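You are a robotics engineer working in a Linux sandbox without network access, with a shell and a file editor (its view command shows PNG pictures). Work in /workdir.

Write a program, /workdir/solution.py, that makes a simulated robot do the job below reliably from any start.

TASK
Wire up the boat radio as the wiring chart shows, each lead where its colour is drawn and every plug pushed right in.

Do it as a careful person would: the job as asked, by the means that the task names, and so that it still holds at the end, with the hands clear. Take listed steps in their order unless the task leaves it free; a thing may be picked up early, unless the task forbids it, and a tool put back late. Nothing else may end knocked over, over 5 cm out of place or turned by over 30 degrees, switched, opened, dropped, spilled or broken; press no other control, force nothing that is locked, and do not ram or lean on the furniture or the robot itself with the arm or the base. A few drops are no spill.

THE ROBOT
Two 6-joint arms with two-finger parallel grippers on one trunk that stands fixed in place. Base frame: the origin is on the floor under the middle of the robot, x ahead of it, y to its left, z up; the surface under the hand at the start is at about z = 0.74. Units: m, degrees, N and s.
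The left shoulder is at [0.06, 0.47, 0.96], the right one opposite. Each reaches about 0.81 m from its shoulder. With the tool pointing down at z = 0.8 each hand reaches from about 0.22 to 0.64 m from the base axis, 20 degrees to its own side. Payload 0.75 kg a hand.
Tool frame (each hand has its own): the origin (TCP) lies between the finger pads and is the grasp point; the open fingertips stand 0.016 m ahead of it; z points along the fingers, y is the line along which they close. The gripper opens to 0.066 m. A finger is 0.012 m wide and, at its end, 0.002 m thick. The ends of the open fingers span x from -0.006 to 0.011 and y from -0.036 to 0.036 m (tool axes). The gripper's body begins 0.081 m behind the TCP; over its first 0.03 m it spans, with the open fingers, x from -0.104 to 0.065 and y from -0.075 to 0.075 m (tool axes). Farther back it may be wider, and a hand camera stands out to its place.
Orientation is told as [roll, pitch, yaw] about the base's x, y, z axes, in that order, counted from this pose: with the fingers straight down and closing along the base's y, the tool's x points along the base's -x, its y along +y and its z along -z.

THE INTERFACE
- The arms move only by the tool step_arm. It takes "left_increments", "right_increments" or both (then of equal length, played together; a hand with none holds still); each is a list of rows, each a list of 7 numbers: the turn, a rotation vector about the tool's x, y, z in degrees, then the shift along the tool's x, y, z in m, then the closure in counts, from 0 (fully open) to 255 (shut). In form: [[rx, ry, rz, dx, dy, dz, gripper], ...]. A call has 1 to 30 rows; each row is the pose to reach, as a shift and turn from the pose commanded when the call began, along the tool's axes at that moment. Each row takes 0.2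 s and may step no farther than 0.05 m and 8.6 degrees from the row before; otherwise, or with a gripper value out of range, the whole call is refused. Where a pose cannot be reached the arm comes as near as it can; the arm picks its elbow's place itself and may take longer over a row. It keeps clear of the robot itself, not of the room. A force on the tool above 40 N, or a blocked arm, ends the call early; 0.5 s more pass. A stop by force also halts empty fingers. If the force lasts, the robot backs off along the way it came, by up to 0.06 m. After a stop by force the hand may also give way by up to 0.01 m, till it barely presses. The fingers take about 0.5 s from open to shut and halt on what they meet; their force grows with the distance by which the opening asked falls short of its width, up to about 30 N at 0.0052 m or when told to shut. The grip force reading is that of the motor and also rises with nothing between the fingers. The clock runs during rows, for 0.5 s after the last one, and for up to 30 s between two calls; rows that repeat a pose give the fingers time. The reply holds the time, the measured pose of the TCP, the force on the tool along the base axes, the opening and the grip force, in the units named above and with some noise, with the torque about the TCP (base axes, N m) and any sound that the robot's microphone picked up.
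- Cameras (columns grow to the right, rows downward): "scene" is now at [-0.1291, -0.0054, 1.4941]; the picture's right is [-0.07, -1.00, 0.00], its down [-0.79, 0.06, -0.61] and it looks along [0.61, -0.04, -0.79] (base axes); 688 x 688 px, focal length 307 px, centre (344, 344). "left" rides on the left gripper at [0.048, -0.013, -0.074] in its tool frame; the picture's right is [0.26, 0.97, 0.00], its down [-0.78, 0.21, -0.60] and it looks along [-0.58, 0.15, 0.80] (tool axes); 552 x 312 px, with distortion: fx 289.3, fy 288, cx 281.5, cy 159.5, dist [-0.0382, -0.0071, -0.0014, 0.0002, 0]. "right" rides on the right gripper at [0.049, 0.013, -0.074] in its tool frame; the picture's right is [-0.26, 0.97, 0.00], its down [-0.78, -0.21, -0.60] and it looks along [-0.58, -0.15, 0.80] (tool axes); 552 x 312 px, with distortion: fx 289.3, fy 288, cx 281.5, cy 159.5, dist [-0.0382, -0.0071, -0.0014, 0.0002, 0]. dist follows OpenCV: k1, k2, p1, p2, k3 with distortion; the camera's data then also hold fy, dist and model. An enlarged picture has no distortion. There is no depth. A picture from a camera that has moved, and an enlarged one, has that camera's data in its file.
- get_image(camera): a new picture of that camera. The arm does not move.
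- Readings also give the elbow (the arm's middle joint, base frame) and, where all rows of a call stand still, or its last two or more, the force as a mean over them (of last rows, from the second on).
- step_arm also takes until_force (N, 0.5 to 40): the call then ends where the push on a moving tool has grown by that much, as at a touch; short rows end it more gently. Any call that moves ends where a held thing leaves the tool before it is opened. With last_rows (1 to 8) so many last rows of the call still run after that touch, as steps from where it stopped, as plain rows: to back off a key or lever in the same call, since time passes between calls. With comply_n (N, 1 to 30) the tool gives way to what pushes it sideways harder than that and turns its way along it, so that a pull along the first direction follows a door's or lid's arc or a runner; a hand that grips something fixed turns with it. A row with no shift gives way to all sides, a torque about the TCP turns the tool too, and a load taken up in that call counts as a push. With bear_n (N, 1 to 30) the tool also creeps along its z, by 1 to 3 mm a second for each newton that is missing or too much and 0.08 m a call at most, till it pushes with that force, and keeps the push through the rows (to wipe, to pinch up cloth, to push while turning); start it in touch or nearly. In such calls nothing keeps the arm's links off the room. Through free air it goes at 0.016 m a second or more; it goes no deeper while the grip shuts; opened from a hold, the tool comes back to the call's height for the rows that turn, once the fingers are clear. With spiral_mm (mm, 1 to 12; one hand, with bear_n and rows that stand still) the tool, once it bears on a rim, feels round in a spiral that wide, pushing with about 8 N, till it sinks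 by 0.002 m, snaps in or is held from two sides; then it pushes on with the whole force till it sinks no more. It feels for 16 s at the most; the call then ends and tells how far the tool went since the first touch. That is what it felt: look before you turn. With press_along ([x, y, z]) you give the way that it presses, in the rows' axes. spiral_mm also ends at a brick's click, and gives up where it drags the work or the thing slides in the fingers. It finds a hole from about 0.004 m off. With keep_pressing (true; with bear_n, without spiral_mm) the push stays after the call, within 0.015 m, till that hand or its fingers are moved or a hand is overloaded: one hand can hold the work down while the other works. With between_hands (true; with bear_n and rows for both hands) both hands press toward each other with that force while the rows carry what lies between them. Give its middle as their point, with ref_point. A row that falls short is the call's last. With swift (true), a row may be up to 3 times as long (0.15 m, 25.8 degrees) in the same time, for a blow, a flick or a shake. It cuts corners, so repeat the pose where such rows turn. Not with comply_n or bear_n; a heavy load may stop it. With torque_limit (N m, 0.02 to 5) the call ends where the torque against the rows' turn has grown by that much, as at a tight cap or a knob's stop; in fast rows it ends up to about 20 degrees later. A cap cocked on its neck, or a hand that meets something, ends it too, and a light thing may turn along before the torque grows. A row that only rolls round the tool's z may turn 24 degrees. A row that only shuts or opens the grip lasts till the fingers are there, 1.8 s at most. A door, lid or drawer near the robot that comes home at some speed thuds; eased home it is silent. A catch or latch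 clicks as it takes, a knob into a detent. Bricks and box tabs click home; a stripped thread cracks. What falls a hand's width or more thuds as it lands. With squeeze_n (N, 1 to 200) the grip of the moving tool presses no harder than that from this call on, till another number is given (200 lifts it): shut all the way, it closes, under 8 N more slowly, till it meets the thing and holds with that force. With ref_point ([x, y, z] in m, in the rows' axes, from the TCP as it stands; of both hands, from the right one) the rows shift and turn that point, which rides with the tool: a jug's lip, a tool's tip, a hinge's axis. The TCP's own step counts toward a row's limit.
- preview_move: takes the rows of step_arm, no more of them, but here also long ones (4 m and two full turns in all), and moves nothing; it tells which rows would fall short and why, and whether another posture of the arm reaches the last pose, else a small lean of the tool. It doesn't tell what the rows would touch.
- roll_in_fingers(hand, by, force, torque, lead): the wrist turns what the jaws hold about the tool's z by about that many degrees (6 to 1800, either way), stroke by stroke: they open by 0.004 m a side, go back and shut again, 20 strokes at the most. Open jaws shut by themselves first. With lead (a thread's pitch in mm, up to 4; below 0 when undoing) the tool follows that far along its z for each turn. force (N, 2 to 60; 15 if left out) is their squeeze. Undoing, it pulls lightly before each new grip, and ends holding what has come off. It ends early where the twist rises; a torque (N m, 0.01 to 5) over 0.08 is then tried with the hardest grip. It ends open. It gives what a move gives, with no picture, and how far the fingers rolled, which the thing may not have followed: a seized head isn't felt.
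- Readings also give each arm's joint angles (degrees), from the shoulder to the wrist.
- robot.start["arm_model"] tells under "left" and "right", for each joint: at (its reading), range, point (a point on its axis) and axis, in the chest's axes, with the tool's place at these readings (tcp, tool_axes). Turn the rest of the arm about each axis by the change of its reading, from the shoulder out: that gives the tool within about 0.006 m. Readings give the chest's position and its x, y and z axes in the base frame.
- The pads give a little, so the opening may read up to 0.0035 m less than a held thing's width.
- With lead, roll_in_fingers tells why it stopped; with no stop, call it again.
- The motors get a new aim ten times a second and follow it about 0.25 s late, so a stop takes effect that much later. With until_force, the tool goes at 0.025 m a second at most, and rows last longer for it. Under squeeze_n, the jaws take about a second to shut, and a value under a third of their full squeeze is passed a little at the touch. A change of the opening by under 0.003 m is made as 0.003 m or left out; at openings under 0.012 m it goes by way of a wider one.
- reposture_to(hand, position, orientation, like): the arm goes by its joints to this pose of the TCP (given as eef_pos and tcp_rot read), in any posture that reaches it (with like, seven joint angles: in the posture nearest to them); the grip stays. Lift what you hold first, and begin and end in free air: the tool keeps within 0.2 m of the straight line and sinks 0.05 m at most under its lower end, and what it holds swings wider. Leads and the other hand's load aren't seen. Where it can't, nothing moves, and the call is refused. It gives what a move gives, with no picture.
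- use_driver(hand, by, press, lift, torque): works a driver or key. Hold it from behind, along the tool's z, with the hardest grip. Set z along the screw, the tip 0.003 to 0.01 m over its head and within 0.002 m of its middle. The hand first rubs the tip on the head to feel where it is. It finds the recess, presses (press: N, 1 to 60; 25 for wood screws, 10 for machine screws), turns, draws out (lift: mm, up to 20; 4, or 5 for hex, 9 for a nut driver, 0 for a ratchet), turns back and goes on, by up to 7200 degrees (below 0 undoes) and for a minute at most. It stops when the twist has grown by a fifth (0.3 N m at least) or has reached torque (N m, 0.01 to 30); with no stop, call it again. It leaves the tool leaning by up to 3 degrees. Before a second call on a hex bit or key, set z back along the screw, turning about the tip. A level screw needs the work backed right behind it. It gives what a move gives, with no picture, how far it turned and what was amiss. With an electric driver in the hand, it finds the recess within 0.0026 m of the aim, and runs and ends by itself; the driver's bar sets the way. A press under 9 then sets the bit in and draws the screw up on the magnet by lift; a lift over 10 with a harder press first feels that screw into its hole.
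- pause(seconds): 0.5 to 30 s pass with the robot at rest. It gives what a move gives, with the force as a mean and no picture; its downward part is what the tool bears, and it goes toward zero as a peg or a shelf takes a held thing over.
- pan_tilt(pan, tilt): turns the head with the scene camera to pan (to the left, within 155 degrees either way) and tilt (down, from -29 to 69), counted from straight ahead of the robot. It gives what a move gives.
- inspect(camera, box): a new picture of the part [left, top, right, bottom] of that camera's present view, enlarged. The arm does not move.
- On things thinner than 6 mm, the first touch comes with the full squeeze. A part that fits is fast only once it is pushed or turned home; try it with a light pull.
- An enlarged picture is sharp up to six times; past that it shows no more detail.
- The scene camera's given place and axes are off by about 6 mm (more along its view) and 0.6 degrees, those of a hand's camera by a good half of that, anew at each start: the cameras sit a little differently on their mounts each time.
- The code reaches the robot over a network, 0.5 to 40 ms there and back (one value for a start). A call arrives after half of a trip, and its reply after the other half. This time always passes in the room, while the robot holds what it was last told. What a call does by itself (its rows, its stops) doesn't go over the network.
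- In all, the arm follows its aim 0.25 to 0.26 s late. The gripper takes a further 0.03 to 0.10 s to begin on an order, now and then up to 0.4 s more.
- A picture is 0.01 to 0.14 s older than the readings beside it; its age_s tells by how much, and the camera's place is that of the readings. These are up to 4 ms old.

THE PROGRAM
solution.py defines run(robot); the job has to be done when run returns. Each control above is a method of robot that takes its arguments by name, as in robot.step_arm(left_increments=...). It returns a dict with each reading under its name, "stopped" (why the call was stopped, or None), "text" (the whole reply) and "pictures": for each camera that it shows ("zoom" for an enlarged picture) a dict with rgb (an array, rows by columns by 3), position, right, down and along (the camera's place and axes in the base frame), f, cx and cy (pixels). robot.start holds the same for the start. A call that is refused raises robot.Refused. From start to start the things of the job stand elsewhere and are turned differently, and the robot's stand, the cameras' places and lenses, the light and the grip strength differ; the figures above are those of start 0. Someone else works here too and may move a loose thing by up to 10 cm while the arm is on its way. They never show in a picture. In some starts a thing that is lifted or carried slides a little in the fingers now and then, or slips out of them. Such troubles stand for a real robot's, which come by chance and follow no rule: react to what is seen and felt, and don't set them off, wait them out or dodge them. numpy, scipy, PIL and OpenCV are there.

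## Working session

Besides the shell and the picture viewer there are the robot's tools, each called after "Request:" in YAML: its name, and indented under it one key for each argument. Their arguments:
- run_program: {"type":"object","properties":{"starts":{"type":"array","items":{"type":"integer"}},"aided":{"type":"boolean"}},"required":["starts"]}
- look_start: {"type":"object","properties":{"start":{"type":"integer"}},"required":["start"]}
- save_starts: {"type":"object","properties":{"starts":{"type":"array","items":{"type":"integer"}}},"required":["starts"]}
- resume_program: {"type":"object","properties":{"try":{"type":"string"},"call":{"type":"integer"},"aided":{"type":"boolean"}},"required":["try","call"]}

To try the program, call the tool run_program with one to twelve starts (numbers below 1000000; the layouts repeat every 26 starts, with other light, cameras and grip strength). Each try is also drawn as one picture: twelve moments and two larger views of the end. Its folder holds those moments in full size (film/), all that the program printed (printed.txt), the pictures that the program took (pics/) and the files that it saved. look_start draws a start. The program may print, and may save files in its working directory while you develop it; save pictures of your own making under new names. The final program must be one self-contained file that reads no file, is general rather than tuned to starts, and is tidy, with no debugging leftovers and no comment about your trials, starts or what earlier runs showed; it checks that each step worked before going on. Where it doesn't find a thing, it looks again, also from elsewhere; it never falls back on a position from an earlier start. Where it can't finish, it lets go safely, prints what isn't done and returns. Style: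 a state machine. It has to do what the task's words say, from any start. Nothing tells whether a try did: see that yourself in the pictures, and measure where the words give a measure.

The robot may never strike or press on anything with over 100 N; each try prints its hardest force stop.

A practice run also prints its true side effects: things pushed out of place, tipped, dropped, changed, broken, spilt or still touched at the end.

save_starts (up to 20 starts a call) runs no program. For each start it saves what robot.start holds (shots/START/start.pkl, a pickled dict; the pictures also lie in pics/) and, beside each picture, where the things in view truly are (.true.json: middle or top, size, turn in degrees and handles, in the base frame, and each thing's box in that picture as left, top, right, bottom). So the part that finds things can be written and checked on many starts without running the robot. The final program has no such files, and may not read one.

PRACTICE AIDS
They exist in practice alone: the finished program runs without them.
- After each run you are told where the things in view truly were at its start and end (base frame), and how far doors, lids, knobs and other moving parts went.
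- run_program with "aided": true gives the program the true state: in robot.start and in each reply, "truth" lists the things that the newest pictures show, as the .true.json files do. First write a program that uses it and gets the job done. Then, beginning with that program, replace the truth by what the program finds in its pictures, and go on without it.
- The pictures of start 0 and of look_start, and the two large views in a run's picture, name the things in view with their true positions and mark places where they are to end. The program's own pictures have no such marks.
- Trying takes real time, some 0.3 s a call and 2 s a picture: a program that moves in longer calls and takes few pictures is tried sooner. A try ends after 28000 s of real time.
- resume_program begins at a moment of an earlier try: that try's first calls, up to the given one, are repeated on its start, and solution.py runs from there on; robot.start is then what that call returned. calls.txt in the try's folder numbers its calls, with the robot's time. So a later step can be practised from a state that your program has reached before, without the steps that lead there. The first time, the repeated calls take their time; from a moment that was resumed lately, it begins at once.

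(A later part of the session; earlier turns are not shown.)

```bash
cd /workdir && sed -n 1460,1860p solution.py
```

```text
        """A row of enlarged pictures that together show a level rectangle of the room."""
        corners = self.wide.project([[x, y, z] for x in xs for y in ys])
        low, high = corners.min(0), corners.max(0)
        side = max((high[0] - low[0]) / count + 8, high[1] - low[1], 116)
        top = (low[1] + high[1] - side) / 2
        lefts = np.linspace(low[0], high[0] - side, count)
        return [self.picture([left, top, left + side, top + side]) for left in lefts]

    def gate(self, arm, tool):
        """A pose above this one from which the hand can swing freely."""
        raised = tool.shifted(max(0.0, CARRY_Z - tool.p[2]) * UP)
        backed = raised.shifted(-max(0.0, self.panel.frame.local(tool.p)[0] + 0.09) * self.panel.frame.R[:, 0])
        gates = (backed, raised, tool.shifted(0.03 * UP))
        return next((pose for pose in gates if arm.awkwardness(arm.posture(pose)) < 3), tool)

    def travel(self, arm, goal):
        """Goes up, across and down."""
        for pose in (self.gate(arm, arm.tool), self.gate(arm, goal)):
            if np.linalg.norm(pose.p - arm.tool.p) > 0.015 and np.linalg.norm(pose.p - goal.p) > 0.015:
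                arm.move(pose)
        arm.move(goal)

    def park(self, arm):
        rest = Pose([0.33, 0.42 * arm.sign, 1.02], DOWN)
        if np.linalg.norm(rest.p - arm.tool.p) > 0.03:
            (arm.move if self.panel is None else lambda pose: self.travel(arm, pose))(rest)

    def is_holding(self, arm):
        return arm.closure == 255 and HELD_WIDTHS[0] < arm.width < HELD_WIDTHS[1]

    def sight(self):
        """Finds the plug that is to be taken in the hand's picture; it may lie on a cord or sit in its socket."""
        move, view = self.move, self.move.arm.look()
        if move.in_socket:
            plug, share = fit_plug(view, move.colour, move.plug, [0.001, 0.002, 0.001, 8, 1, 1.5], 0.005)
            return Pose(plug.p, move.plug.R) if share > 0.4 else move.plug
        plug, share = fit_plug(view, move.colour, move.plug, [0.004, 0.004, 0.0003, 0.5, 1, 8], 0.009)
        plug = Pose([*plug.p[:2], PLUG_Z], heading(yaw_of(plug.R)))
        if share < 0.75:
            ray = move.plug.p - self.table.eye
            for rise in (0.003, 0.007):
                guess = move.plug.shifted(ray * rise / ray[2])
                raised, better = fit_plug(view, move.colour, guess, [0.002, 0.002, 0.002, 10, 10, 8], 0.008)
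                if better > share + 0.1 and raised.p[2] > PLUG_Z + 0.001:
                    plug, share = raised, better
        if share < 0.4:
            raise Trouble(f"the {move.colour} plug is not where it was")
        return plug

    def check_grip(self):
        arm = self.move.arm
        if not self.is_holding(arm):
            raise Trouble(f"the {self.move.colour} plug is not in the fingers (they are {arm.width:.4f} m apart)")

    def check_hold(self, view):
        """Finds how the plug sits in the fingers, first near where it sat; tells whether the picture shows it."""
        self.check_grip()
        guess, best = view.tool @ self.hold, 0.0
        shown = not_hidden(self.hold, view.tool.local(view.pose.p))
        for reach, doubt in HOLD_DOUBTS:
            plug, share = fit_plug(view, self.move.colour, guess, doubt, reach, shown)
            if share > max(best + 0.05, 0.6):
                self.hold, best = view.tool.inverse() @ plug, share
            if best > 0.92:
                break
        return best > 0

    def aim_at_socket(self):
        """Sets the pose that the plug is to have in its socket, if the way it is held lets it go in."""
        move = self.move
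        strain, roll = self.planner.way_in(move.arm, move.socket, self.hold.inverse())
        slid = move.grip @ self.hold
        if np.isinf(strain) or abs(slid.p[0]) > 0.008 or slid.p[2] < -0.006 or abs(slid.R[2, 0]) > 0.35:
            raise Trouble(f"the {move.colour} plug sits badly in the fingers")
        self.target = self.planner.seat(move.socket).rolled(roll)

    def laying_grip(self):
        """The tool's pose on the plug for laying it down: as it was meant to be, but higher if the plug hangs lower."""
        slid = self.move.grip @ self.hold
        sunk = -PLUG_HALF[2] - slid.apply(BODY)[:, 2].min()
        return self.move.grip.shifted([-slid.p[0], 0, max(sunk, 0.0)])

    def depth(self):
        """How far the pin is in its socket."""
        return PIN_LENGTH + self.target.local((self.move.arm.tool @ self.hold).p)[0]

    def is_at_socket(self, depth):
        """Whether the plug is in line with its socket with the pin at least this deep."""
        if self.target is None:
            return False
        return self.depth() > depth and np.linalg.norm(self.target.local((self.move.arm.tool @ self.hold).p)[1:]) < 0.02

    def tool_at(self, depth, twist=0.0):
        return self.target.ahead(depth - PIN_LENGTH).rolled(twist) @ self.hold.inverse()

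    def shove(self, depth, forces, rows, twist=0.0):
        """Pushes along the pin, twisting it to and fro so that it cannot wedge; tells whether the arm balked."""
        arm, start = self.move.arm, self.depth()
        parts = np.r_[np.linspace(0, 1, rows + 1)[1:], 1, 1]
        poses = [self.tool_at(start + (depth - start) * part, twist * np.sin(2 * np.pi * part)) for part in parts]
        reply = arm.press(poses, np.outer(np.interp(parts, (0, 0.4), forces), self.target.R[:, 0]))
        self.check_grip()
        return bool(reply["stopped"])

    def bear_on(self, beyond):
        """Pushes harder, step by step, until the plug goes no farther or the fingers slide so far beyond its seat."""
        arm = self.move.arm
        lever = abs(arm.forward(arm.q, True)[1][:3, 0] @ self.target.R[:, 0])
        most, force = min(28.0, 9.0 / max(lever, 0.1)), 10.0
        for _ in range(7):
            before, forces = self.depth(), (force, min(force + 6, most))
            balked = self.shove(before + 0.002, forces, 8, twist=7)
            stalled = force > 10 and self.depth() > 0.008 and self.depth() - before < 0.0006
            if balked or stalled or self.depth() > PIN_LENGTH + beyond:
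                break
            force = forces[1]

    # ------------------------------------------------ getting ready

    def clear_view(self):
        """Finds each hand's fingers against the table, then takes the arms out of the scene camera's way."""
        for arm in self.arms.values():
            views = [View(self.robot.start["pictures"][arm.side])]
            arm.ask_jaws(OPEN_WIDTH)
            for x, y in ((0.27, 0.27), (0.22, 0.32), (0.30, 0.36)):
                arm.move(Pose([x, y * arm.sign, 0.98], DOWN))
                views.append(arm.look())
                if arm.find_fingers(views):
                    break
            self.park(arm)
        return self.read_chart

    def read_chart(self):
        for pan, tilt in ((0, 45), (0, 30), (10, 36), (-10, 36)):
            self.robot.pan_tilt(pan=pan, tilt=tilt)
            middle = self.picture().project([0.8, 0, TABLE_Z + 0.24])
            for half, shift in ((110, 0), (105, 45), (105, -45), (80, 0), (80, 55), (80, -55), (170, 0)):
                self.wiring = read_chart(self.picture([*(middle + [shift, 0] - half), *(middle + [shift, 0] + half)]))
                if self.wiring:
                    print("the chart shows, from left to right:", ", ".join(self.wiring))
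                    return self.find_sockets
        print("the wiring chart cannot be read")
        return self.report

    def find_sockets(self):
        self.panel = None
        self.attempts["sockets"] += 1
        if self.attempts["sockets"] > 4:
            print("the sockets are not found")
            return self.report
        self.robot.pan_tilt(pan=(0, 0, 4, -4)[self.attempts["sockets"] - 1], tilt=49 - 4 * self.attempts["sockets"])
        self.wide = self.picture()
        views = self.enlarged((0.44, 0.64), (-0.56, 0.45), SOCKET_Z + 0.02, 4)
        frame = find_socket_row(views, Pose([0.53, 0, SOCKET_Z], np.eye(3)), 0.12)[0]
        self.panel = Panel(views, *find_socket_row(views, frame, 0.025), self.arms)
        return self.calibrate

    def calibrate(self):
        for side, arm in self.arms.items():
            used = 0
            for socket, before, above, *angles in CALIBRATION[side]:
                y = np.interp(socket, range(SOCKETS), self.panel.frame.local(self.panel.sockets)[:, 1])
                arm.move(self.panel.frame @ Pose([-before, y, above], hand_axes(*angles)))
                used += self.panel.add(arm, arm.look(), 0.015 if used else 0.035)
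            self.park(arm)
            if used < 3:
                raise Trouble(f"the {side} camera does not find the devices")
        self.planner = Planner(self.arms, self.panel, self.wiring)
        return self.survey

    # ------------------------------------------------ one move

    def survey(self):
        self.move = self.hold = self.target = None
        for arm in self.arms.values():
            self.park(arm)
        x = self.panel.frame.p[0]
        views = self.enlarged((x - 0.30, x + 0.03), self.panel.sockets[[-1, 0], 1] + [-0.13, 0.2], PLUG_Z, 3)
        seats = {k: self.planner.seat(k) for k in range(SOCKETS)}
        self.table = Table(views, self.panel, self.wiring, seats, self.pushes)
        self.gaps_when_pushed = {**self.table.gaps, **self.gaps_when_pushed}
        self.attempts["moves"] += 1
        if self.attempts["moves"] > MOST_MOVES:
            return self.report
        lost = [colour for colour, count in self.table.unseen().items() if count == 2 or colour in self.table.begun]
        return self.look_closer if lost or self.attempts["last looks"] else self.choose

    def look_closer(self):
        """Looks for plugs that the scene camera has missed with the hands' cameras."""
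        for arm, y in itertools.product(self.arms.values(), (0.38, 0.13)):
            if self.table.unseen():
                arm.ask_jaws(OPEN_WIDTH)
                arm.move(Pose([self.panel.frame.p[0] - 0.28, y * arm.sign, TABLE_Z + 0.3], DOWN))
                self.table.add_plugs(Table([arm.look([40, 0, 512, 220])], self.panel, self.wiring, {}))
                self.park(arm)
        return self.choose

    def choose(self):
        """A plug that stands well out is pushed in at once, one that is in doubt when all else is done."""
        gaps = {k: gap for k, gap in self.table.gaps.items() if self.attempts["reseat", k] < 3}
        urgent = [k for k in gaps if gaps[k] > LARGEST_GAP]
        doubtful = [k for k in gaps if (gaps[k] > SEATED_GAP and self.pushes[k] < 2)
                    or gaps[k] > self.gaps_when_pushed[k] + GAP_NOISE]
        self.move = None if urgent else self.planner.choose(self.table)
        for k in urgent or doubtful:
            if self.move is None:
                self.attempts["reseat", k] += 1
                self.move = self.planner.reseat(k, gaps[k])
        if self.move is not None:
            return self.take_cord if self.move.by_cord else self.take
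        self.attempts["last looks"] += 1
        return self.survey if len(self.table.gaps) < SOCKETS and self.attempts["last looks"] < 3 else self.report

    def take(self):
        move, arm = self.move, self.move.arm
        arm.ask_jaws(JAW_GAP)
        self.travel(arm, hover_over(move.plug @ move.grip))
        plug = self.sight()
        level = Pose(plug.p, heading(yaw_of(plug.R)))
        landing = level.ahead(move.landing) @ move.grip
        arm.move(landing.shifted(0.022 * UP), within=0.0015)
        arm.move(landing, speed=0.01)
        if move.landing:
            arm.move(level @ move.grip, speed=0.008)
        if arm.tool.p[2] - landing.p[2] > 0.008:
            raise Trouble(f"something keeps the fingers from getting round the {move.colour} plug")
        arm.set_jaws(0)
        pitch = turn([0, -np.degrees(np.arcsin(plug.R[2, 0])), 0])
        self.hold = Pose(arm.tool.local(plug.p) * [1, 0, 1], move.grip.R.T @ pitch)
        self.check_hold(arm.look())
        if move.in_socket:
            self.target = Pose((arm.tool @ self.hold).p, move.plug.R).ahead(max(self.table.gaps[move.socket], 0.0))
            return self.push_home
        if move.socket is not None:
            self.aim_at_socket()
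        return self.draw_out

    def take_cord(self):
        move, arm = self.move, self.move.arm
        self.planner.relays[move.colour] += 1
        arm.ask_jaws(JAW_GAP)
        self.travel(arm, (move.plug @ move.grip).shifted(0.022 * UP))
        arm.move(move.plug.shifted(-0.001 * UP) @ move.grip, speed=0.008, within=0.0015)
        arm.set_jaws(0)
        if not 0.001 < arm.width < HELD_WIDTHS[1]:
            raise Trouble(f"the {move.colour} cord is not in the fingers")
        self.hold = move.grip.inverse()
        return self.lay_down

    def draw_out(self):
        """Slides the plug forward from under a cord that lies across its neck."""
        move = self.move
        for reach in (0.06, 0.045, 0.03) if self.table.is_pinned(move.colour, move.plug) else ():
            plug = move.plug.ahead(reach, 0, 0.012)
            has_room = self.panel.frame.local(plug.apply([PIN_TIP, 0, 0]))[0] < -0.008
            if has_room and self.planner.strain(move.arm, plug @ move.grip) < 3:
                move.arm.move(plug @ move.grip, speed=0.012)
                break
        return self.hoist if move.tail is not None else self.lay_down if move.socket is None else self.line_up

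    def hoist(self):
        """Lifts the lead clear of the others, lets its hanging plug down on a free place and pays out the cord."""
        move, arm = self.move, self.move.arm
        over_tail = self.planner.way_up(arm, move.tail)[1]
        arm.move(self.gate(arm, arm.tool))
        for pose in (self.planner.hoist_pose(self.table, move), over_tail, over_tail.shifted(-0.06 * UP)):
            arm.move(pose, speed=0.028, easing=SWING_ROWS)
            self.check_grip()
        goal = move.spot or self.planner.seat(move.socket).ahead(-STAND_OFF)
        halfway = Pose([*(0.4 * move.tail + 0.6 * goal.p)[:2], TABLE_Z + 0.29], hand_axes(yaw_of(goal.R) / 2, 45))
        if self.planner.strain(arm, halfway) < 3:
            arm.move(halfway)
        return self.lay_down if move.socket is None else self.line_up

    def lay_down(self):
        arm = self.move.arm
        self.planner.relays[self.move.colour] += not self.move.by_cord
        self.planner.laid.append(self.move)
        place = self.move.spot.shifted(0.001 * UP) @ self.laying_grip()
        self.travel(arm, place.shifted(0.02 * UP))
        arm.move(place, speed=0.01)
        return self.let_go

    def line_up(self):
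        """Brings the plug down before its socket and corrects the aim by the print that the hand's camera sees."""
        arm = self.move.arm
        self.travel(arm, self.tool_at(PIN_LENGTH - STAND_OFF).shifted(APPROACH_RISE * UP))
        if not self.check_hold(arm.look()):
            raise Trouble(f"it is not clear how the {self.move.colour} plug sits in the fingers")
        self.aim_at_socket()
        arm.move(self.tool_at(-0.028).shifted(APPROACH_RISE * UP))
        arm.move(self.tool_at(-0.028), speed=0.015)
        view = arm.look()
        self.check_hold(view)
        reckoned = view.pose
        if self.panel.locate(view, 0.008)[0]:
            self.target = Pose((reckoned @ view.pose.inverse()).apply(self.target.p), self.target.R)
        return self.enter

    def enter(self):
        arm, middle = self.move.arm, self.target
        for offset in SEARCH:
            self.target = middle.ahead(0, *offset)
            arm.move(self.tool_at(-0.012), speed=0.01)
            arm.move(self.tool_at(-0.004), speed=0.004, within=0.0008)
            self.shove(0.003, (0, 0), 4)
            self.shove(0.006, (0, 10), 5, twist=4)
            if self.depth() > 0.0033:
                return self.push_home
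        raise Trouble(f"the pin does not find socket {self.move.socket + 1}")

    def push_home(self):
        """Pushes the plug in, then once more with a fresh grip, which frees it if it has wedged."""
        arm = self.move.arm
        self.pushes[self.move.socket] += 1
        self.gaps_when_pushed.pop(self.move.socket, None)
        self.bear_on(0.0012 if self.move.in_socket else 0.0028)
        if self.depth() > 0.006:
            arm.set_jaws(JAW_GAP - 0.006)
            arm.move(self.tool_at(PIN_LENGTH - 0.001), speed=0.003, within=0.0015)
            arm.set_jaws(0)
            self.check_grip()
            self.target = Pose((arm.tool @ self.hold).p, self.target.R).ahead(0.001)
            self.bear_on(0.0012)
        return self.let_go

    def let_go(self):
        arm = self.move.arm
        arm.set_jaws(JAW_GAP)
        ways_out = (arm.tool.ahead(0, 0, -0.04), arm.tool.shifted(0.03 * UP))
        arm.move(next((pose for pose in ways_out if arm.posture(pose) is not None), arm.tool), speed=0.02)
        return self.survey

    # ------------------------------------------------ trouble and the end

    def recover(self):
        """Empties the hand after a step that failed, so that the table can be looked at afresh."""
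        if self.planner is None:
            return self.find_sockets if self.wiring else self.clear_view
        move = self.move
        if move is None:
            return self.survey
        if not any(move is old for old in self.planner.failures):
            self.planner.failures.append(move)
        if self.hold is None or move.arm.closure < 255 or move.arm.width < 0.002 or move.in_socket:
            return self.let_go
        if self.failed == "take":
            return self.put_back if self.is_holding(move.arm) and move.colour in self.table.begun else self.let_go
        if self.failed in ("take_cord", "draw_out", "lower", "let_go") or self.is_at_socket(0.006):
            return self.let_go
        if self.failed == "hoist":
            move.spot = move.plug
            return self.lay_down
        return self.lower if self.failed in ("put_back", "lay_down") else self.put_back

    def put_back(self):
        """Draws the plug off its socket and finds a place on the table for it."""
        move, arm = self.move, self.move.arm
        if self.is_at_socket(-0.02):
            arm.move(self.tool_at(-0.03), speed=0.01)
        move.spot = move.plug
        places = self.planner.places(self.table, move.colour)
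        for _, spot in self.planner.spots(self.table, move.colour, move.plug, places):
            strain, laid = self.planner.way_down(arm, spot, self.laying_grip())
            if strain < 2:
                move.spot = laid
                break
        return self.lay_down

    def lower(self):
        """Sets the plug down where it is, or as near the table as the arm gets."""
        arm = self.move.arm
        for height in np.arange(TABLE_Z + 0.025, arm.tool.p[2], 0.02):
            pose = Pose([*arm.tool.p[:2], height], self.move.plug.R @ self.move.grip.R)
            if self.planner.is_clear(pose) and arm.posture(pose) is not None:
                arm.move(pose, speed=0.015)
                break
        return self.let_go

    def report(self):
        for arm in self.arms.values():
            with suppress(Trouble, self.robot.Refused):
                if arm.closure == 255:
                    arm.set_jaws(JAW_GAP)
                self.park(arm)
        if self.table is None:
            print("not done: no lead is plugged in")
            return None
        missing = [f"{self.wiring[k]} in socket {k + 1}" for k in range(SOCKETS)
                   if self.table.gaps.get(k, np.inf) > LARGEST_GAP]
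        print("not done: " + ", ".join(missing) if missing else "done: all ten plugs are right in")
        return None


def run(robot):
    Job(robot).run()
```

Request:
run_program:
  starts: [19,2602,2630,2659,2686,2713,2740,2767,2797,2808,2839,2874]

```text
start 19: the program ran to its end; ended at 997 s after 614 calls; force stops 1, the hardest at 47 N; side effects: none; picture: runs/035_start19/film.png
truly, at the start (base frame, m): yellow radio lead middle [0.349, 0.108, 0.751]; yellow radio plug middle [0.468, 0.105, 0.748], turned -117.0 degrees; yellow radio plug middle [0.424, 0.02, 0.748], turned -117.0 degrees; red radio lead middle [0.255, 0.116, 0.744]; red radio plug middle [0.373, 0.14, 0.748], turned -101.0 degrees; red radio plug middle [0.352, 0.047, 0.748], turned -101.0 degrees; green radio lead middle [0.259, 0.139, 0.743]; green radio plug middle [0.357, 0.199, 0.748], turned -84.0 degrees; green radio plug middle [0.378, 0.104, 0.748], turned -84.0 degrees; white radio lead middle [0.304, -0.287, 0.743]; white radio plug middle [0.402, -0.219, 0.748], turned -79.0 degrees; white radio plug middle [0.421, -0.313, 0.748], turned -79.0 degrees; blue radio lead middle [0.255, -0.102, 0.743]; blue radio plug middle [0.372, -0.076, 0.748], turned -101.0 degrees; blue radio plug middle [0.353, -0.17, 0.748], turned -101.0 degrees
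truly, at the end (base frame, m): yellow radio lead middle [0.4, 0.251, 0.771]; yellow radio plug middle [0.505, 0.19, 0.78], turned -90.0 degrees; yellow radio plug middle [0.505, 0.295, 0.78], turned 90.0 degrees; red radio lead middle [0.402, 0.071, 0.775]; red radio plug middle [0.505, 0.028, 0.78], turned -95.0 degrees; red radio plug middle [0.505, 0.12, 0.78], turned -90.0 degrees; green radio lead middle [0.406, -0.125, 0.763]; green radio plug middle [0.505, -0.225, 0.78], turned 90.0 degrees; green radio plug middle [0.505, -0.024, 0.78], turned 90.0 degrees; white radio lead middle [0.455, -0.204, 0.773]; white radio plug middle [0.505, -0.325, 0.78], turned 90.0 degrees; white radio plug middle [0.505, -0.076, 0.78], turned -83.0 degrees; blue radio lead middle [0.431, -0.277, 0.774]; blue radio plug middle [0.505, -0.128, 0.78], turned 90.0 degrees; blue radio plug middle [0.505, -0.42, 0.78], turned -90.0 degrees
the chart shows, from left to right: yellow, yellow, red, red, green, white, blue, green, white, blue
done: all ten plugs are right in

start 2602: the program ran to its end; ended at 1013 s after 629 calls; force stops 0; side effects: none; picture: runs/035_start2602/film.png
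truly, at the start (base frame, m): yellow radio lead middle [0.296, -0.089, 0.745]; yellow radio plug middle [0.367, 0.011, 0.748], turned -62.0 degrees; yellow radio plug middle [0.411, -0.075, 0.748], turned -57.0 degrees; red radio lead middle [0.282, 0.094, 0.743]; red radio plug middle [0.364, 0.181, 0.748], turned -67.0 degrees; red radio plug middle [0.401, 0.092, 0.748], turned -67.0 degrees; green radio lead middle [0.32, 0.238, 0.743]; green radio plug middle [0.416, 0.281, 0.748], turned -78.0 degrees; green radio plug middle [0.436, 0.187, 0.748], turned -78.0 degrees; white radio lead middle [0.261, -0.348, 0.743]; white radio plug middle [0.374, -0.308, 0.748], turned -94.0 degrees; white radio plug middle [0.367, -0.404, 0.748], turned -94.0 degrees; blue radio lead middle [0.34, -0.184, 0.744]; blue radio plug middle [0.464, -0.167, 0.748], turned -101.0 degrees; blue radio plug middle [0.428, -0.253, 0.748], turned -102.0 degrees
truly, at the end (base frame, m): yellow radio lead middle [0.402, 0.248, 0.776]; yellow radio plug middle [0.505, 0.19, 0.78], turned -90.0 degrees; yellow radio plug middle [0.505, 0.295, 0.78], turned -73.0 degrees; red radio lead middle [0.397, 0.072, 0.76]; red radio plug middle [0.505, 0.12, 0.78], turned -90.0 degrees; red radio plug middle [0.505, 0.028, 0.78], turned -90.0 degrees; green radio lead middle [0.413, -0.127, 0.757]; green radio plug middle [0.505, -0.225, 0.78], turned 90.0 degrees; green radio plug middle [0.505, -0.024, 0.78], turned -90.0 degrees; white radio lead middle [0.415, -0.2, 0.762]; white radio plug middle [0.505, -0.076, 0.78], turned -90.0 degrees; white radio plug middle [0.505, -0.325, 0.78], turned -90.0 degrees; blue radio lead middle [0.428, -0.274, 0.766]; blue radio plug middle [0.505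, -0.128, 0.78], turned -90.0 degrees; blue radio plug middle [0.505, -0.42, 0.78], turned -90.0 degrees
the chart shows, from left to right: yellow, yellow, red, red, green, white, blue, green, white, blue
done: all ten plugs are right in

start 2630: the program ran to its end; ended at 933 s after 578 calls; force stops 0; side effects: none; picture: runs/035_start2630/film.png
truly, at the start (base frame, m): yellow radio lead middle [0.337, -0.058, 0.743]; yellow radio plug middle [0.453, -0.025, 0.748], turned -98.0 degrees; yellow radio plug middle [0.44, -0.12, 0.748], turned -98.0 degrees; red radio lead middle [0.248, 0.068, 0.743]; red radio plug middle [0.34, 0.145, 0.748], turned -73.0 degrees; red radio plug middle [0.367, 0.053, 0.748], turned -73.0 degrees; green radio lead middle [0.35, 0.287, 0.743]; green radio plug middle [0.468, 0.307, 0.748], turned -104.0 degrees; green radio plug middle [0.445, 0.213, 0.748], turned -104.0 degrees; white radio lead middle [0.297, -0.395, 0.743]; white radio plug middle [0.387, -0.316, 0.748], turned -72.0 degrees; white radio plug middle [0.416, -0.408, 0.748], turned -72.0 degrees; blue radio lead middle [0.339, -0.248, 0.743]; blue radio plug middle [0.423, -0.163, 0.748], turned -69.0 degrees; blue radio plug middle [0.458, -0.253, 0.748], turned -69.0 degrees; wiring chart middle [0.758, 0.045, 0.948], turned -77.0 degrees
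truly, at the end (base frame, m): yellow radio lead middle [0.398, 0.244, 0.771]; yellow radio plug middle [0.505, 0.19, 0.78], turned -90.0 degrees; yellow radio plug middle [0.505, 0.295, 0.78], turned 90.0 degrees; red radio lead middle [0.398, 0.075, 0.771]; red radio plug middle [0.505, 0.028, 0.78], turned -90.0 degrees; red radio plug middle [0.505, 0.12, 0.78], turned 90.0 degrees; green radio lead middle [0.406, -0.126, 0.759]; green radio plug middle [0.505, -0.024, 0.78], turned -90.0 degrees; green radio plug middle [0.505, -0.225, 0.78], turned -90.0 degrees; white radio lead middle [0.415, -0.201, 0.763]; white radio plug middle [0.505, -0.325, 0.78], turned 90.0 degrees; white radio plug middle [0.505, -0.076, 0.78], turned 90.0 degrees; blue radio lead middle [0.43, -0.275, 0.762]; blue radio plug middle [0.505, -0.128, 0.78], turned -90.0 degrees; blue radio plug middle [0.505, -0.42, 0.78], turned -90.0 degrees
the chart shows, from left to right: yellow, yellow, red, red, green, white, blue, green, white, blue
done: all ten plugs are right in

start 2659: the program ran to its end; ended at 933 s after 565 calls; force stops 0; side effects: none; picture: runs/035_start2659/film.png
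truly, at the start (base frame, m): yellow radio lead middle [0.356, -0.044, 0.743]; yellow radio plug middle [0.463, 0.012, 0.748], turned -87.0 degrees; yellow radio plug middle [0.468, -0.083, 0.748], turned -87.0 degrees; red radio lead middle [0.302, 0.049, 0.744]; red radio plug middle [0.423, 0.058, 0.748], turned -109.0 degrees; red radio plug middle [0.388, -0.032, 0.748], turned -109.0 degrees; green radio lead middle [0.36, 0.235, 0.743]; green radio plug middle [0.443, 0.321, 0.748], turned -68.0 degrees; green radio plug middle [0.48, 0.232, 0.748], turned -68.0 degrees; white radio lead middle [0.315, -0.412, 0.743]; white radio plug middle [0.38, -0.311, 0.748], turned -56.0 degrees; white radio plug middle [0.433, -0.391, 0.748], turned -56.0 degrees; blue radio lead middle [0.343, -0.262, 0.743]; blue radio plug middle [0.427, -0.18, 0.748], turned -67.0 degrees; blue radio plug middle [0.464, -0.268, 0.748], turned -67.0 degrees
truly, at the end (base frame, m): yellow radio lead middle [0.398, 0.242, 0.76]; yellow radio plug middle [0.505, 0.295, 0.78], turned -90.0 degrees; yellow radio plug middle [0.505, 0.19, 0.78], turned -90.0 degrees; red radio lead middle [0.397, 0.076, 0.771]; red radio plug middle [0.505, 0.028, 0.78], turned -90.0 degrees; red radio plug middle [0.505, 0.12, 0.78], turned 90.0 degrees; green radio lead middle [0.406, -0.124, 0.761]; green radio plug middle [0.505, -0.024, 0.78], turned -85.0 degrees; green radio plug middle [0.505, -0.225, 0.78], turned -90.0 degrees; white radio lead middle [0.415, -0.206, 0.777]; white radio plug middle [0.505, -0.325, 0.78], turned 90.0 degrees; white radio plug middle [0.505, -0.076, 0.78], turned -90.0 degrees; blue radio lead middle [0.429, -0.274, 0.762]; blue radio plug middle [0.505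, -0.128, 0.78], turned -89.0 degrees; blue radio plug middle [0.505, -0.42, 0.78], turned -90.0 degrees
the chart shows, from left to right: yellow, yellow, red, red, green, white, blue, green, white, blue
done: all ten plugs are right in

start 2686: the program ran to its end; ended at 1014 s after 638 calls; force stops 0; side effects: none; picture: runs/035_start2686/film.png
truly, at the start (base frame, m): yellow radio lead middle [0.305, -0.087, 0.743]; yellow radio plug middle [0.387, 0.001, 0.748], turned -67.0 degrees; yellow radio plug middle [0.425, -0.087, 0.748], turned -66.0 degrees; red radio lead middle [0.347, 0.069, 0.743]; red radio plug middle [0.456, 0.119, 0.748], turned -89.0 degrees; red radio plug middle [0.458, 0.023, 0.748], turned -89.0 degrees; green radio lead middle [0.298, 0.351, 0.743]; green radio plug middle [0.414, 0.321, 0.748], turned -128.0 degrees; green radio plug middle [0.355, 0.245, 0.748], turned -128.0 degrees; white radio lead middle [0.355, -0.368, 0.743]; white radio plug middle [0.45, -0.295, 0.748], turned -76.0 degrees; white radio plug middle [0.474, -0.388, 0.748], turned -76.0 degrees; blue radio lead middle [0.257, -0.251, 0.743]; blue radio plug middle [0.324, -0.152, 0.748], turned -58.0 degrees; blue radio plug middle [0.375, -0.233, 0.748], turned -58.0 degrees
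truly, at the end (base frame, m): yellow radio lead middle [0.403, 0.249, 0.776]; yellow radio plug middle [0.505, 0.19, 0.78], turned -90.0 degrees; yellow radio plug middle [0.505, 0.295, 0.78], turned 83.0 degrees; red radio lead middle [0.397, 0.073, 0.76]; red radio plug middle [0.505, 0.12, 0.78], turned -90.0 degrees; red radio plug middle [0.505, 0.028, 0.78], turned -90.0 degrees; green radio lead middle [0.409, -0.13, 0.769]; green radio plug middle [0.505, -0.225, 0.78], turned 98.0 degrees; green radio plug middle [0.505, -0.024, 0.78], turned -89.0 degrees; white radio lead middle [0.415, -0.205, 0.772]; white radio plug middle [0.505, -0.076, 0.78], turned 90.0 degrees; white radio plug middle [0.505, -0.325, 0.78], turned -90.0 degrees; blue radio lead middle [0.43, -0.276, 0.78]; blue radio plug middle [0.505, -0.42, 0.78], turned 90.0 degrees; blue radio plug middle [0.505, -0.128, 0.78], turned -90.0 degrees
the chart shows, from left to right: yellow, yellow, red, red, green, white, blue, green, white, blue
done: all ten plugs are right in

start 2713: the program ran to its end; ended at 982 s after 593 calls; force stops 0; side effects: none; picture: runs/035_start2713/film.png
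truly, at the start (base frame, m): yellow radio lead middle [0.292, 0.031, 0.744]; yellow radio plug middle [0.391, 0.099, 0.748], turned -79.0 degrees; yellow radio plug middle [0.409, 0.004, 0.748], turned -79.0 degrees; red radio lead middle [0.297, -0.014, 0.743]; red radio plug middle [0.396, 0.054, 0.748], turned -79.0 degrees; red radio plug middle [0.414, -0.04, 0.748], turned -79.0 degrees; green radio lead middle [0.3, 0.224, 0.743]; green radio plug middle [0.358, 0.329, 0.748], turned -52.0 degrees; green radio plug middle [0.416, 0.253, 0.748], turned -52.0 degrees; white radio lead middle [0.276, -0.276, 0.744]; white radio plug middle [0.391, -0.307, 0.748], turned -133.0 degrees; white radio plug middle [0.33, -0.387, 0.748], turned -128.0 degrees; blue radio lead middle [0.328, -0.227, 0.743]; blue radio plug middle [0.395, -0.128, 0.748], turned -58.0 degrees; blue radio plug middle [0.446, -0.209, 0.748], turned -58.0 degrees
truly, at the end (base frame, m): yellow radio lead middle [0.402, 0.247, 0.776]; yellow radio plug middle [0.505, 0.19, 0.78], turned -90.0 degrees; yellow radio plug middle [0.505, 0.295, 0.78], turned 63.0 degrees; red radio lead middle [0.397, 0.074, 0.76]; red radio plug middle [0.505, 0.12, 0.78], turned -90.0 degrees; red radio plug middle [0.505, 0.028, 0.78], turned -90.0 degrees; green radio lead middle [0.406, -0.13, 0.767]; green radio plug middle [0.505, -0.024, 0.78], turned 90.0 degrees; green radio plug middle [0.505, -0.225, 0.78], turned -90.0 degrees; white radio lead middle [0.415, -0.206, 0.775]; white radio plug middle [0.505, -0.076, 0.78], turned 90.0 degrees; white radio plug middle [0.505, -0.325, 0.78], turned -90.0 degrees; blue radio lead middle [0.43, -0.274, 0.762]; blue radio plug middle [0.505,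 -0.128, 0.78], turned -90.0 degrees; blue radio plug middle [0.505, -0.42, 0.78], turned -90.0 degrees
the chart shows, from left to right: yellow, yellow, red, red, green, white, blue, green, white, blue
done: all ten plugs are right in

start 2740: the program ran to its end; ended at 947 s after 593 calls; force stops 0; side effects: none; picture: runs/035_start2740/film.png
truly, at the start (base frame, m): yellow radio lead middle [0.313, -0.06, 0.743]; yellow radio plug middle [0.416, 0.001, 0.748], turned -83.0 degrees; yellow radio plug middle [0.427, -0.094, 0.748], turned -83.0 degrees; red radio lead middle [0.34, 0.141, 0.743]; red radio plug middle [0.458, 0.147, 0.748], turned -108.0 degrees; red radio plug middle [0.428, 0.058, 0.748], turned -111.0 degrees; green radio lead middle [0.355, 0.251, 0.744]; green radio plug middle [0.428, 0.343, 0.748], turned -59.0 degrees; green radio plug middle [0.476, 0.261, 0.748], turned -65.0 degrees; white radio lead middle [0.319, -0.396, 0.743]; white radio plug middle [0.422, -0.335, 0.748], turned -83.0 degrees; white radio plug middle [0.434, -0.43, 0.748], turned -83.0 degrees; blue radio lead middle [0.353, -0.274, 0.743]; blue radio plug middle [0.423, -0.177, 0.748], turned -59.0 degrees; blue radio plug middle [0.472, -0.26, 0.748], turned -59.0 degrees
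truly, at the end (base frame, m): yellow radio lead middle [0.398, 0.243, 0.76]; yellow radio plug middle [0.505, 0.295, 0.78], turned -90.0 degrees; yellow radio plug middle [0.505, 0.19, 0.78], turned -90.0 degrees; red radio lead middle [0.402, 0.07, 0.775]; red radio plug middle [0.505, 0.028, 0.78], turned -73.0 degrees; red radio plug middle [0.505, 0.12, 0.78], turned -90.0 degrees; green radio lead middle [0.407, -0.131, 0.764]; green radio plug middle [0.505, -0.225, 0.78], turned 90.0 degrees; green radio plug middle [0.505, -0.024, 0.78], turned -90.0 degrees; white radio lead middle [0.415, -0.2, 0.762]; white radio plug middle [0.505, -0.076, 0.78], turned -90.0 degrees; white radio plug middle [0.505, -0.325, 0.78], turned -90.0 degrees; blue radio lead middle [0.428, -0.274, 0.766]; blue radio plug middle [0.505, -0.128, 0.78], turned -90.0 degrees; blue radio plug middle [0.505, -0.42, 0.78], turned -90.0 degrees
the chart shows, from left to right: yellow, yellow, red, red, green, white, blue, green, white, blue
done: all ten plugs are right in

start 2767: the program ran to its end; ended at 964 s after 595 calls; force stops 0; side effects: none; picture: runs/035_start2767/film.png
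truly, at the start (base frame, m): yellow radio lead middle [0.301, -0.098, 0.743]; yellow radio plug middle [0.389, -0.018, 0.748], turned -71.0 degrees; yellow radio plug middle [0.42, -0.109, 0.748], turned -71.0 degrees; red radio lead middle [0.309, 0.079, 0.743]; red radio plug middle [0.411, 0.142, 0.748], turned -82.0 degrees; red radio plug middle [0.424, 0.047, 0.748], turned -82.0 degrees; green radio lead middle [0.295, 0.319, 0.743]; green radio plug middle [0.414, 0.33, 0.748], turned -108.0 degrees; green radio plug middle [0.384, 0.239, 0.748], turned -108.0 degrees; white radio lead middle [0.285, -0.402, 0.743]; white radio plug middle [0.354, -0.304, 0.748], turned -59.0 degrees; white radio plug middle [0.404, -0.386, 0.748], turned -59.0 degrees; blue radio lead middle [0.308, -0.237, 0.743]; blue radio plug middle [0.399, -0.159, 0.748], turned -73.0 degrees; blue radio plug middle [0.427, -0.251, 0.748], turned -73.0 degrees; wiring chart middle [0.792, -0.102, 0.948], turned -92.0 degrees
truly, at the end (base frame, m): yellow radio lead middle [0.413, 0.222, 0.771]; yellow radio plug middle [0.505, 0.19, 0.78], turned -90.0 degrees; yellow radio plug middle [0.505, 0.295, 0.78], turned 74.0 degrees; red radio lead middle [0.401, 0.081, 0.776]; red radio plug middle [0.505, 0.028, 0.78], turned -90.0 degrees; red radio plug middle [0.505, 0.12, 0.78], turned 87.0 degrees; green radio lead middle [0.404, -0.126, 0.768]; green radio plug middle [0.505, -0.225, 0.78], turned 90.0 degrees; green radio plug middle [0.505, -0.024, 0.78], turned 90.0 degrees; white radio lead middle [0.415, -0.206, 0.767]; white radio plug middle [0.505, -0.325, 0.78], turned 90.0 degrees; white radio plug middle [0.504, -0.076, 0.779], turned -89.0 degrees; blue radio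 lead middle [0.43, -0.275, 0.769]; blue radio plug middle [0.505, -0.42, 0.78], turned 90.0 degrees; blue radio plug middle [0.505, -0.128, 0.78], turned -90.0 degrees
the chart shows, from left to right: yellow, yellow, red, red, green, white, blue, green, white, blue
done: all ten plugs are right in

start 2797: the program ran to its end; ended at 865 s after 539 calls; force stops 0; side effects: none; picture: runs/035_start2797/film.png
truly, at the start (base frame, m): yellow radio lead middle [0.332, 0.007, 0.743]; yellow radio plug middle [0.451, 0.024, 0.748], turned -105.0 degrees; yellow radio plug middle [0.426, -0.068, 0.748], turned -105.0 degrees; red radio lead middle [0.312, 0.175, 0.743]; red radio plug middle [0.432, 0.164, 0.748], turned -119.0 degrees; red radio plug middle [0.385, 0.08, 0.748], turned -119.0 degrees; green radio lead middle [0.296, 0.313, 0.743]; green radio plug middle [0.404, 0.364, 0.748], turned -88.0 degrees; green radio plug middle [0.407, 0.268, 0.748], turned -88.0 degrees; white radio lead middle [0.274, -0.392, 0.743]; white radio plug middle [0.382, -0.339, 0.748], turned -88.0 degrees; white radio plug middle [0.386, -0.435, 0.748], turned -88.0 degrees; blue radio lead middle [0.335, -0.13, 0.743]; blue radio plug middle [0.454, -0.148, 0.748], turned -122.0 degrees; blue radio plug middle [0.402, -0.229, 0.748], turned -122.0 degrees
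truly, at the end (base frame, m): yellow radio lead middle [0.397, 0.243, 0.76]; yellow radio plug middle [0.505, 0.295, 0.78], turned -90.0 degrees; yellow radio plug middle [0.505, 0.19, 0.78], turned -90.0 degrees; red radio lead middle [0.402, 0.072, 0.775]; red radio plug middle [0.505, 0.028, 0.78], turned -111.0 degrees; red radio plug middle [0.505, 0.12, 0.78], turned -90.0 degrees; green radio lead middle [0.416, -0.145, 0.765]; green radio plug middle [0.505, -0.225, 0.78], turned 90.0 degrees; green radio plug middle [0.505, -0.024, 0.78], turned -90.0 degrees; white radio lead middle [0.413, -0.194, 0.773]; white radio plug middle [0.505, -0.325, 0.78], turned 90.0 degrees; white radio plug middle [0.505, -0.076, 0.78], turned -90.0 degrees; blue radio lead middle [0.429, -0.274, 0.763]; blue radio plug middle [0.505, -0.128, 0.78], turned -90.0 degrees; blue radio plug middle [0.505, -0.42, 0.78], turned -90.0 degrees
the chart shows, from left to right: yellow, yellow, red, red, green, white, blue, green, white, blue
done: all ten plugs are right in

start 2808: the program ran to its end; ended at 871 s after 539 calls; force stops 0; side effects: none; picture: runs/035_start2808/film.png
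truly, at the start (base frame, m): yellow radio lead middle [0.356, -0.187, 0.751]; yellow radio plug middle [0.45, -0.119, 0.748], turned -76.0 degrees; yellow radio plug middle [0.473, -0.212, 0.748], turned -76.0 degrees; red radio lead middle [0.321, 0.059, 0.743]; red radio plug middle [0.44, 0.043, 0.748], turned -122.0 degrees; red radio plug middle [0.39, -0.039, 0.748], turned -122.0 degrees; green radio lead middle [0.363, 0.349, 0.743]; green radio plug middle [0.481, 0.373, 0.748], turned -102.0 degrees; green radio plug middle [0.461, 0.279, 0.748], turned -102.0 degrees; white radio lead middle [0.365, -0.393, 0.743]; white radio plug middle [0.485, -0.392, 0.748], turned -113.0 degrees; white radio plug middle [0.448, -0.48, 0.748], turned -113.0 degrees; blue radio lead middle [0.261, -0.165, 0.743]; blue radio plug middle [0.375, -0.128, 0.748], turned -96.0 degrees; blue radio plug middle [0.365, -0.224, 0.748], turned -96.0 degrees
truly, at the end (base frame, m): yellow radio lead middle [0.4, 0.247, 0.762]; yellow radio plug middle [0.505, 0.295, 0.78], turned -90.0 degrees; yellow radio plug middle [0.505, 0.19, 0.78], turned -90.0 degrees; red radio lead middle [0.402, 0.076, 0.776]; red radio plug middle [0.505, 0.028, 0.78], turned -90.0 degrees; red radio plug middle [0.505, 0.12, 0.78], turned 88.0 degrees; green radio lead middle [0.405, -0.126, 0.763]; green radio plug middle [0.505, -0.225, 0.78], turned 90.0 degrees; green radio plug middle [0.505, -0.024, 0.78], turned 95.0 degrees; white radio lead middle [0.414, -0.201, 0.765]; white radio plug middle [0.505, -0.076, 0.78], turned -90.0 degrees; white radio plug middle [0.505, -0.325, 0.78], turned -90.0 degrees; blue radio lead middle [0.43, -0.276, 0.768]; blue radio plug middle [0.505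, -0.42, 0.78], turned 90.0 degrees; blue radio plug middle [0.505, -0.128, 0.78], turned -90.0 degrees
the chart shows, from left to right: yellow, yellow, red, red, green, white, blue, green, white, blue
done: all ten plugs are right in

start 2839: the program ran to its end; ended at 1070 s after 657 calls; force stops 0; side effects: none; picture: runs/035_start2839/film.png
truly, at the start (base frame, m): yellow radio lead middle [0.314, 0.057, 0.743]; yellow radio plug middle [0.417, 0.117, 0.748], turned -84.0 degrees; yellow radio plug middle [0.43, 0.022, 0.748], turned -83.0 degrees; red radio lead middle [0.254, 0.143, 0.744]; red radio plug middle [0.375, 0.158, 0.748], turned -106.0 degrees; red radio plug middle [0.343, 0.066, 0.748], turned -105.0 degrees; green radio lead middle [0.345, 0.351, 0.743]; green radio plug middle [0.465, 0.348, 0.748], turned -116.0 degrees; green radio plug middle [0.423, 0.261, 0.748], turned -115.0 degrees; white radio lead middle [0.277, -0.418, 0.743]; white radio plug middle [0.338, -0.315, 0.748], turned -54.0 degrees; white radio plug middle [0.395, -0.393, 0.748], turned -54.0 degrees; blue radio lead middle [0.357, -0.327, 0.743]; blue radio plug middle [0.418, -0.224, 0.748], turned -54.0 degrees; blue radio plug middle [0.474, -0.302, 0.748], turned -54.0 degrees
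truly, at the end (base frame, m): yellow radio lead middle [0.402, 0.247, 0.776]; yellow radio plug middle [0.505, 0.19, 0.78], turned -90.0 degrees; yellow radio plug middle [0.505, 0.295, 0.78], turned 66.0 degrees; red radio lead middle [0.401, 0.082, 0.776]; red radio plug middle [0.505, 0.028, 0.78], turned -90.0 degrees; red radio plug middle [0.505, 0.12, 0.78], turned 86.0 degrees; green radio lead middle [0.407, -0.119, 0.763]; green radio plug middle [0.505, -0.024, 0.78], turned -90.0 degrees; green radio plug middle [0.505, -0.225, 0.78], turned 90.0 degrees; white radio lead middle [0.416, -0.206, 0.774]; white radio plug middle [0.505, -0.325, 0.78], turned 90.0 degrees; white radio plug middle [0.505, -0.076, 0.78], turned -90.0 degrees; blue radio lead middle [0.428, -0.274, 0.77]; blue radio plug middle [0.505, -0.42, 0.78], turned 90.0 degrees; blue radio plug middle [0.505, -0.128, 0.78], turned 90.0 degrees
the chart shows, from left to right: yellow, yellow, red, red, green, white, blue, green, white, blue
take: the blue plug sits badly in the fingers
done: all ten plugs are right in

start 2874: the program ran to its end; ended at 958 s after 599 calls; force stops 0; side effects: none; picture: runs/035_start2874/film.png
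truly, at the start (base frame, m): yellow radio lead middle [0.296, -0.067, 0.743]; yellow radio plug middle [0.383, 0.015, 0.748], turned -70.0 degrees; yellow radio plug middle [0.416, -0.075, 0.748], turned -70.0 degrees; red radio lead middle [0.341, -0.001, 0.744]; red radio plug middle [0.435, 0.072, 0.748], turned -75.0 degrees; red radio plug middle [0.459, -0.021, 0.748], turned -75.0 degrees; green radio lead middle [0.372, 0.332, 0.743]; green radio plug middle [0.492, 0.331, 0.748], turned -114.0 degrees; green radio plug middle [0.452, 0.243, 0.748], turned -114.0 degrees; white radio lead middle [0.396, -0.487, 0.743]; white radio plug middle [0.476, -0.398, 0.748], turned -65.0 degrees; white radio plug middle [0.516, -0.485, 0.748], turned -65.0 degrees; blue radio lead middle [0.297, -0.209, 0.743]; blue radio plug middle [0.384, -0.126, 0.748], turned -70.0 degrees; blue radio plug middle [0.417, -0.216, 0.748], turned -70.0 degrees
truly, at the end (base frame, m): yellow radio lead middle [0.398, 0.243, 0.76]; yellow radio plug middle [0.505, 0.295, 0.78], turned -90.0 degrees; yellow radio plug middle [0.505, 0.19, 0.78], turned -90.0 degrees; red radio lead middle [0.397, 0.076, 0.76]; red radio plug middle [0.505, 0.12, 0.78], turned -90.0 degrees; red radio plug middle [0.505, 0.028, 0.78], turned -90.0 degrees; green radio lead middle [0.406, -0.125, 0.759]; green radio plug middle [0.505, -0.024, 0.78], turned -90.0 degrees; green radio plug middle [0.505, -0.225, 0.78], turned -90.0 degrees; white radio lead middle [0.414, -0.203, 0.765]; white radio plug middle [0.505, -0.076, 0.78], turned 92.0 degrees; white radio plug middle [0.505, -0.325, 0.78], turned -90.0 degrees; blue radio lead middle [0.429, -0.274, 0.763]; blue radio plug middle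 [0.505, -0.128, 0.78], turned -90.0 degrees; blue radio plug middle [0.505, -0.42, 0.78], turned -90.0 degrees
the chart shows, from left to right: yellow, yellow, red, red, green, white, blue, green, white, blue
done: all ten plugs are right in
```

```bash
cd /workdir && ls runs/035_start19 runs/035_start2767 | head -30 && head -5 runs/035_start19/calls.txt && grep -n -i -E "stop|force" runs/035_start19/calls.txt | head -20; cat t31.py; cat br2.sh
```

```text
runs/035_start19:
calls.txt
film
film.png
pics
printed.txt
solution.py

runs/035_start2767:
calls.txt
film
film.png
pics
printed.txt
solution.py
1 2.1 s step_arm
2 2.2 s get_image
3 4.3 s step_arm
4 6.3 s step_arm
5 6.3 s get_image
import sys; sys.path.insert(0,'.')
from lib import *
log,notes=load('runs/%s/log.pkl'%sys.argv[1]); side=sys.argv[2]
for i in range(int(sys.argv[3]),int(sys.argv[4])):
    name,k,r=log[i]
    if name=='step_arm': print(i+1,len(k[side+'_increments']),k[side+'_increments'][-1][-1],r['time_s'],r[side+'_eef_pos'],r[side+'_tcp_rot'],r[side+'_contact_force'],r[side+'_gripper_width'],r[side+'_joint angles'],(r['stopped'] or '')[:30])
#!/bin/bash
# terse trace: one token per move
cd /workdir; for r in runs/$1*; do echo "== $r"; awk '/ take /{c=($4=="CORD"); col=substr($(5+c),1,1); cost=$(4+c); t="aside"; if (match($0,/-> S[0-9]/)) t=substr($0,RSTART+3,2); if (/RESEAT/) t=t "R"; if (c) t="CORD"; printf " %s:%s%s", $1, col, t; if (cost>=7) printf "(%s)", cost; e=0} /shove 0 N/{e++; if (e>1) printf "+"} /look_closer/{printf " LOOK"} /PRINT/&&!/chart shows/{printf " !!%s", substr($0,index($0,"PRINT")+6,60)} /STOP/{printf " STOP(%s)", substr($0,index($0,"):")+3,48)} /SOUND|SLOW|Error/{printf " %s", $0} /  gaps/{g=substr($0,13)} /  true/{t=substr($0,19); gsub(/\([^)]*\)/,"",t); if (t ~ /[a-z][1-9]/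 && t!=lt) printf " [T:%s]", t; lt=t} END{print "\n" g}' $r/trace.txt | sed 's/  */ /g'; done
```

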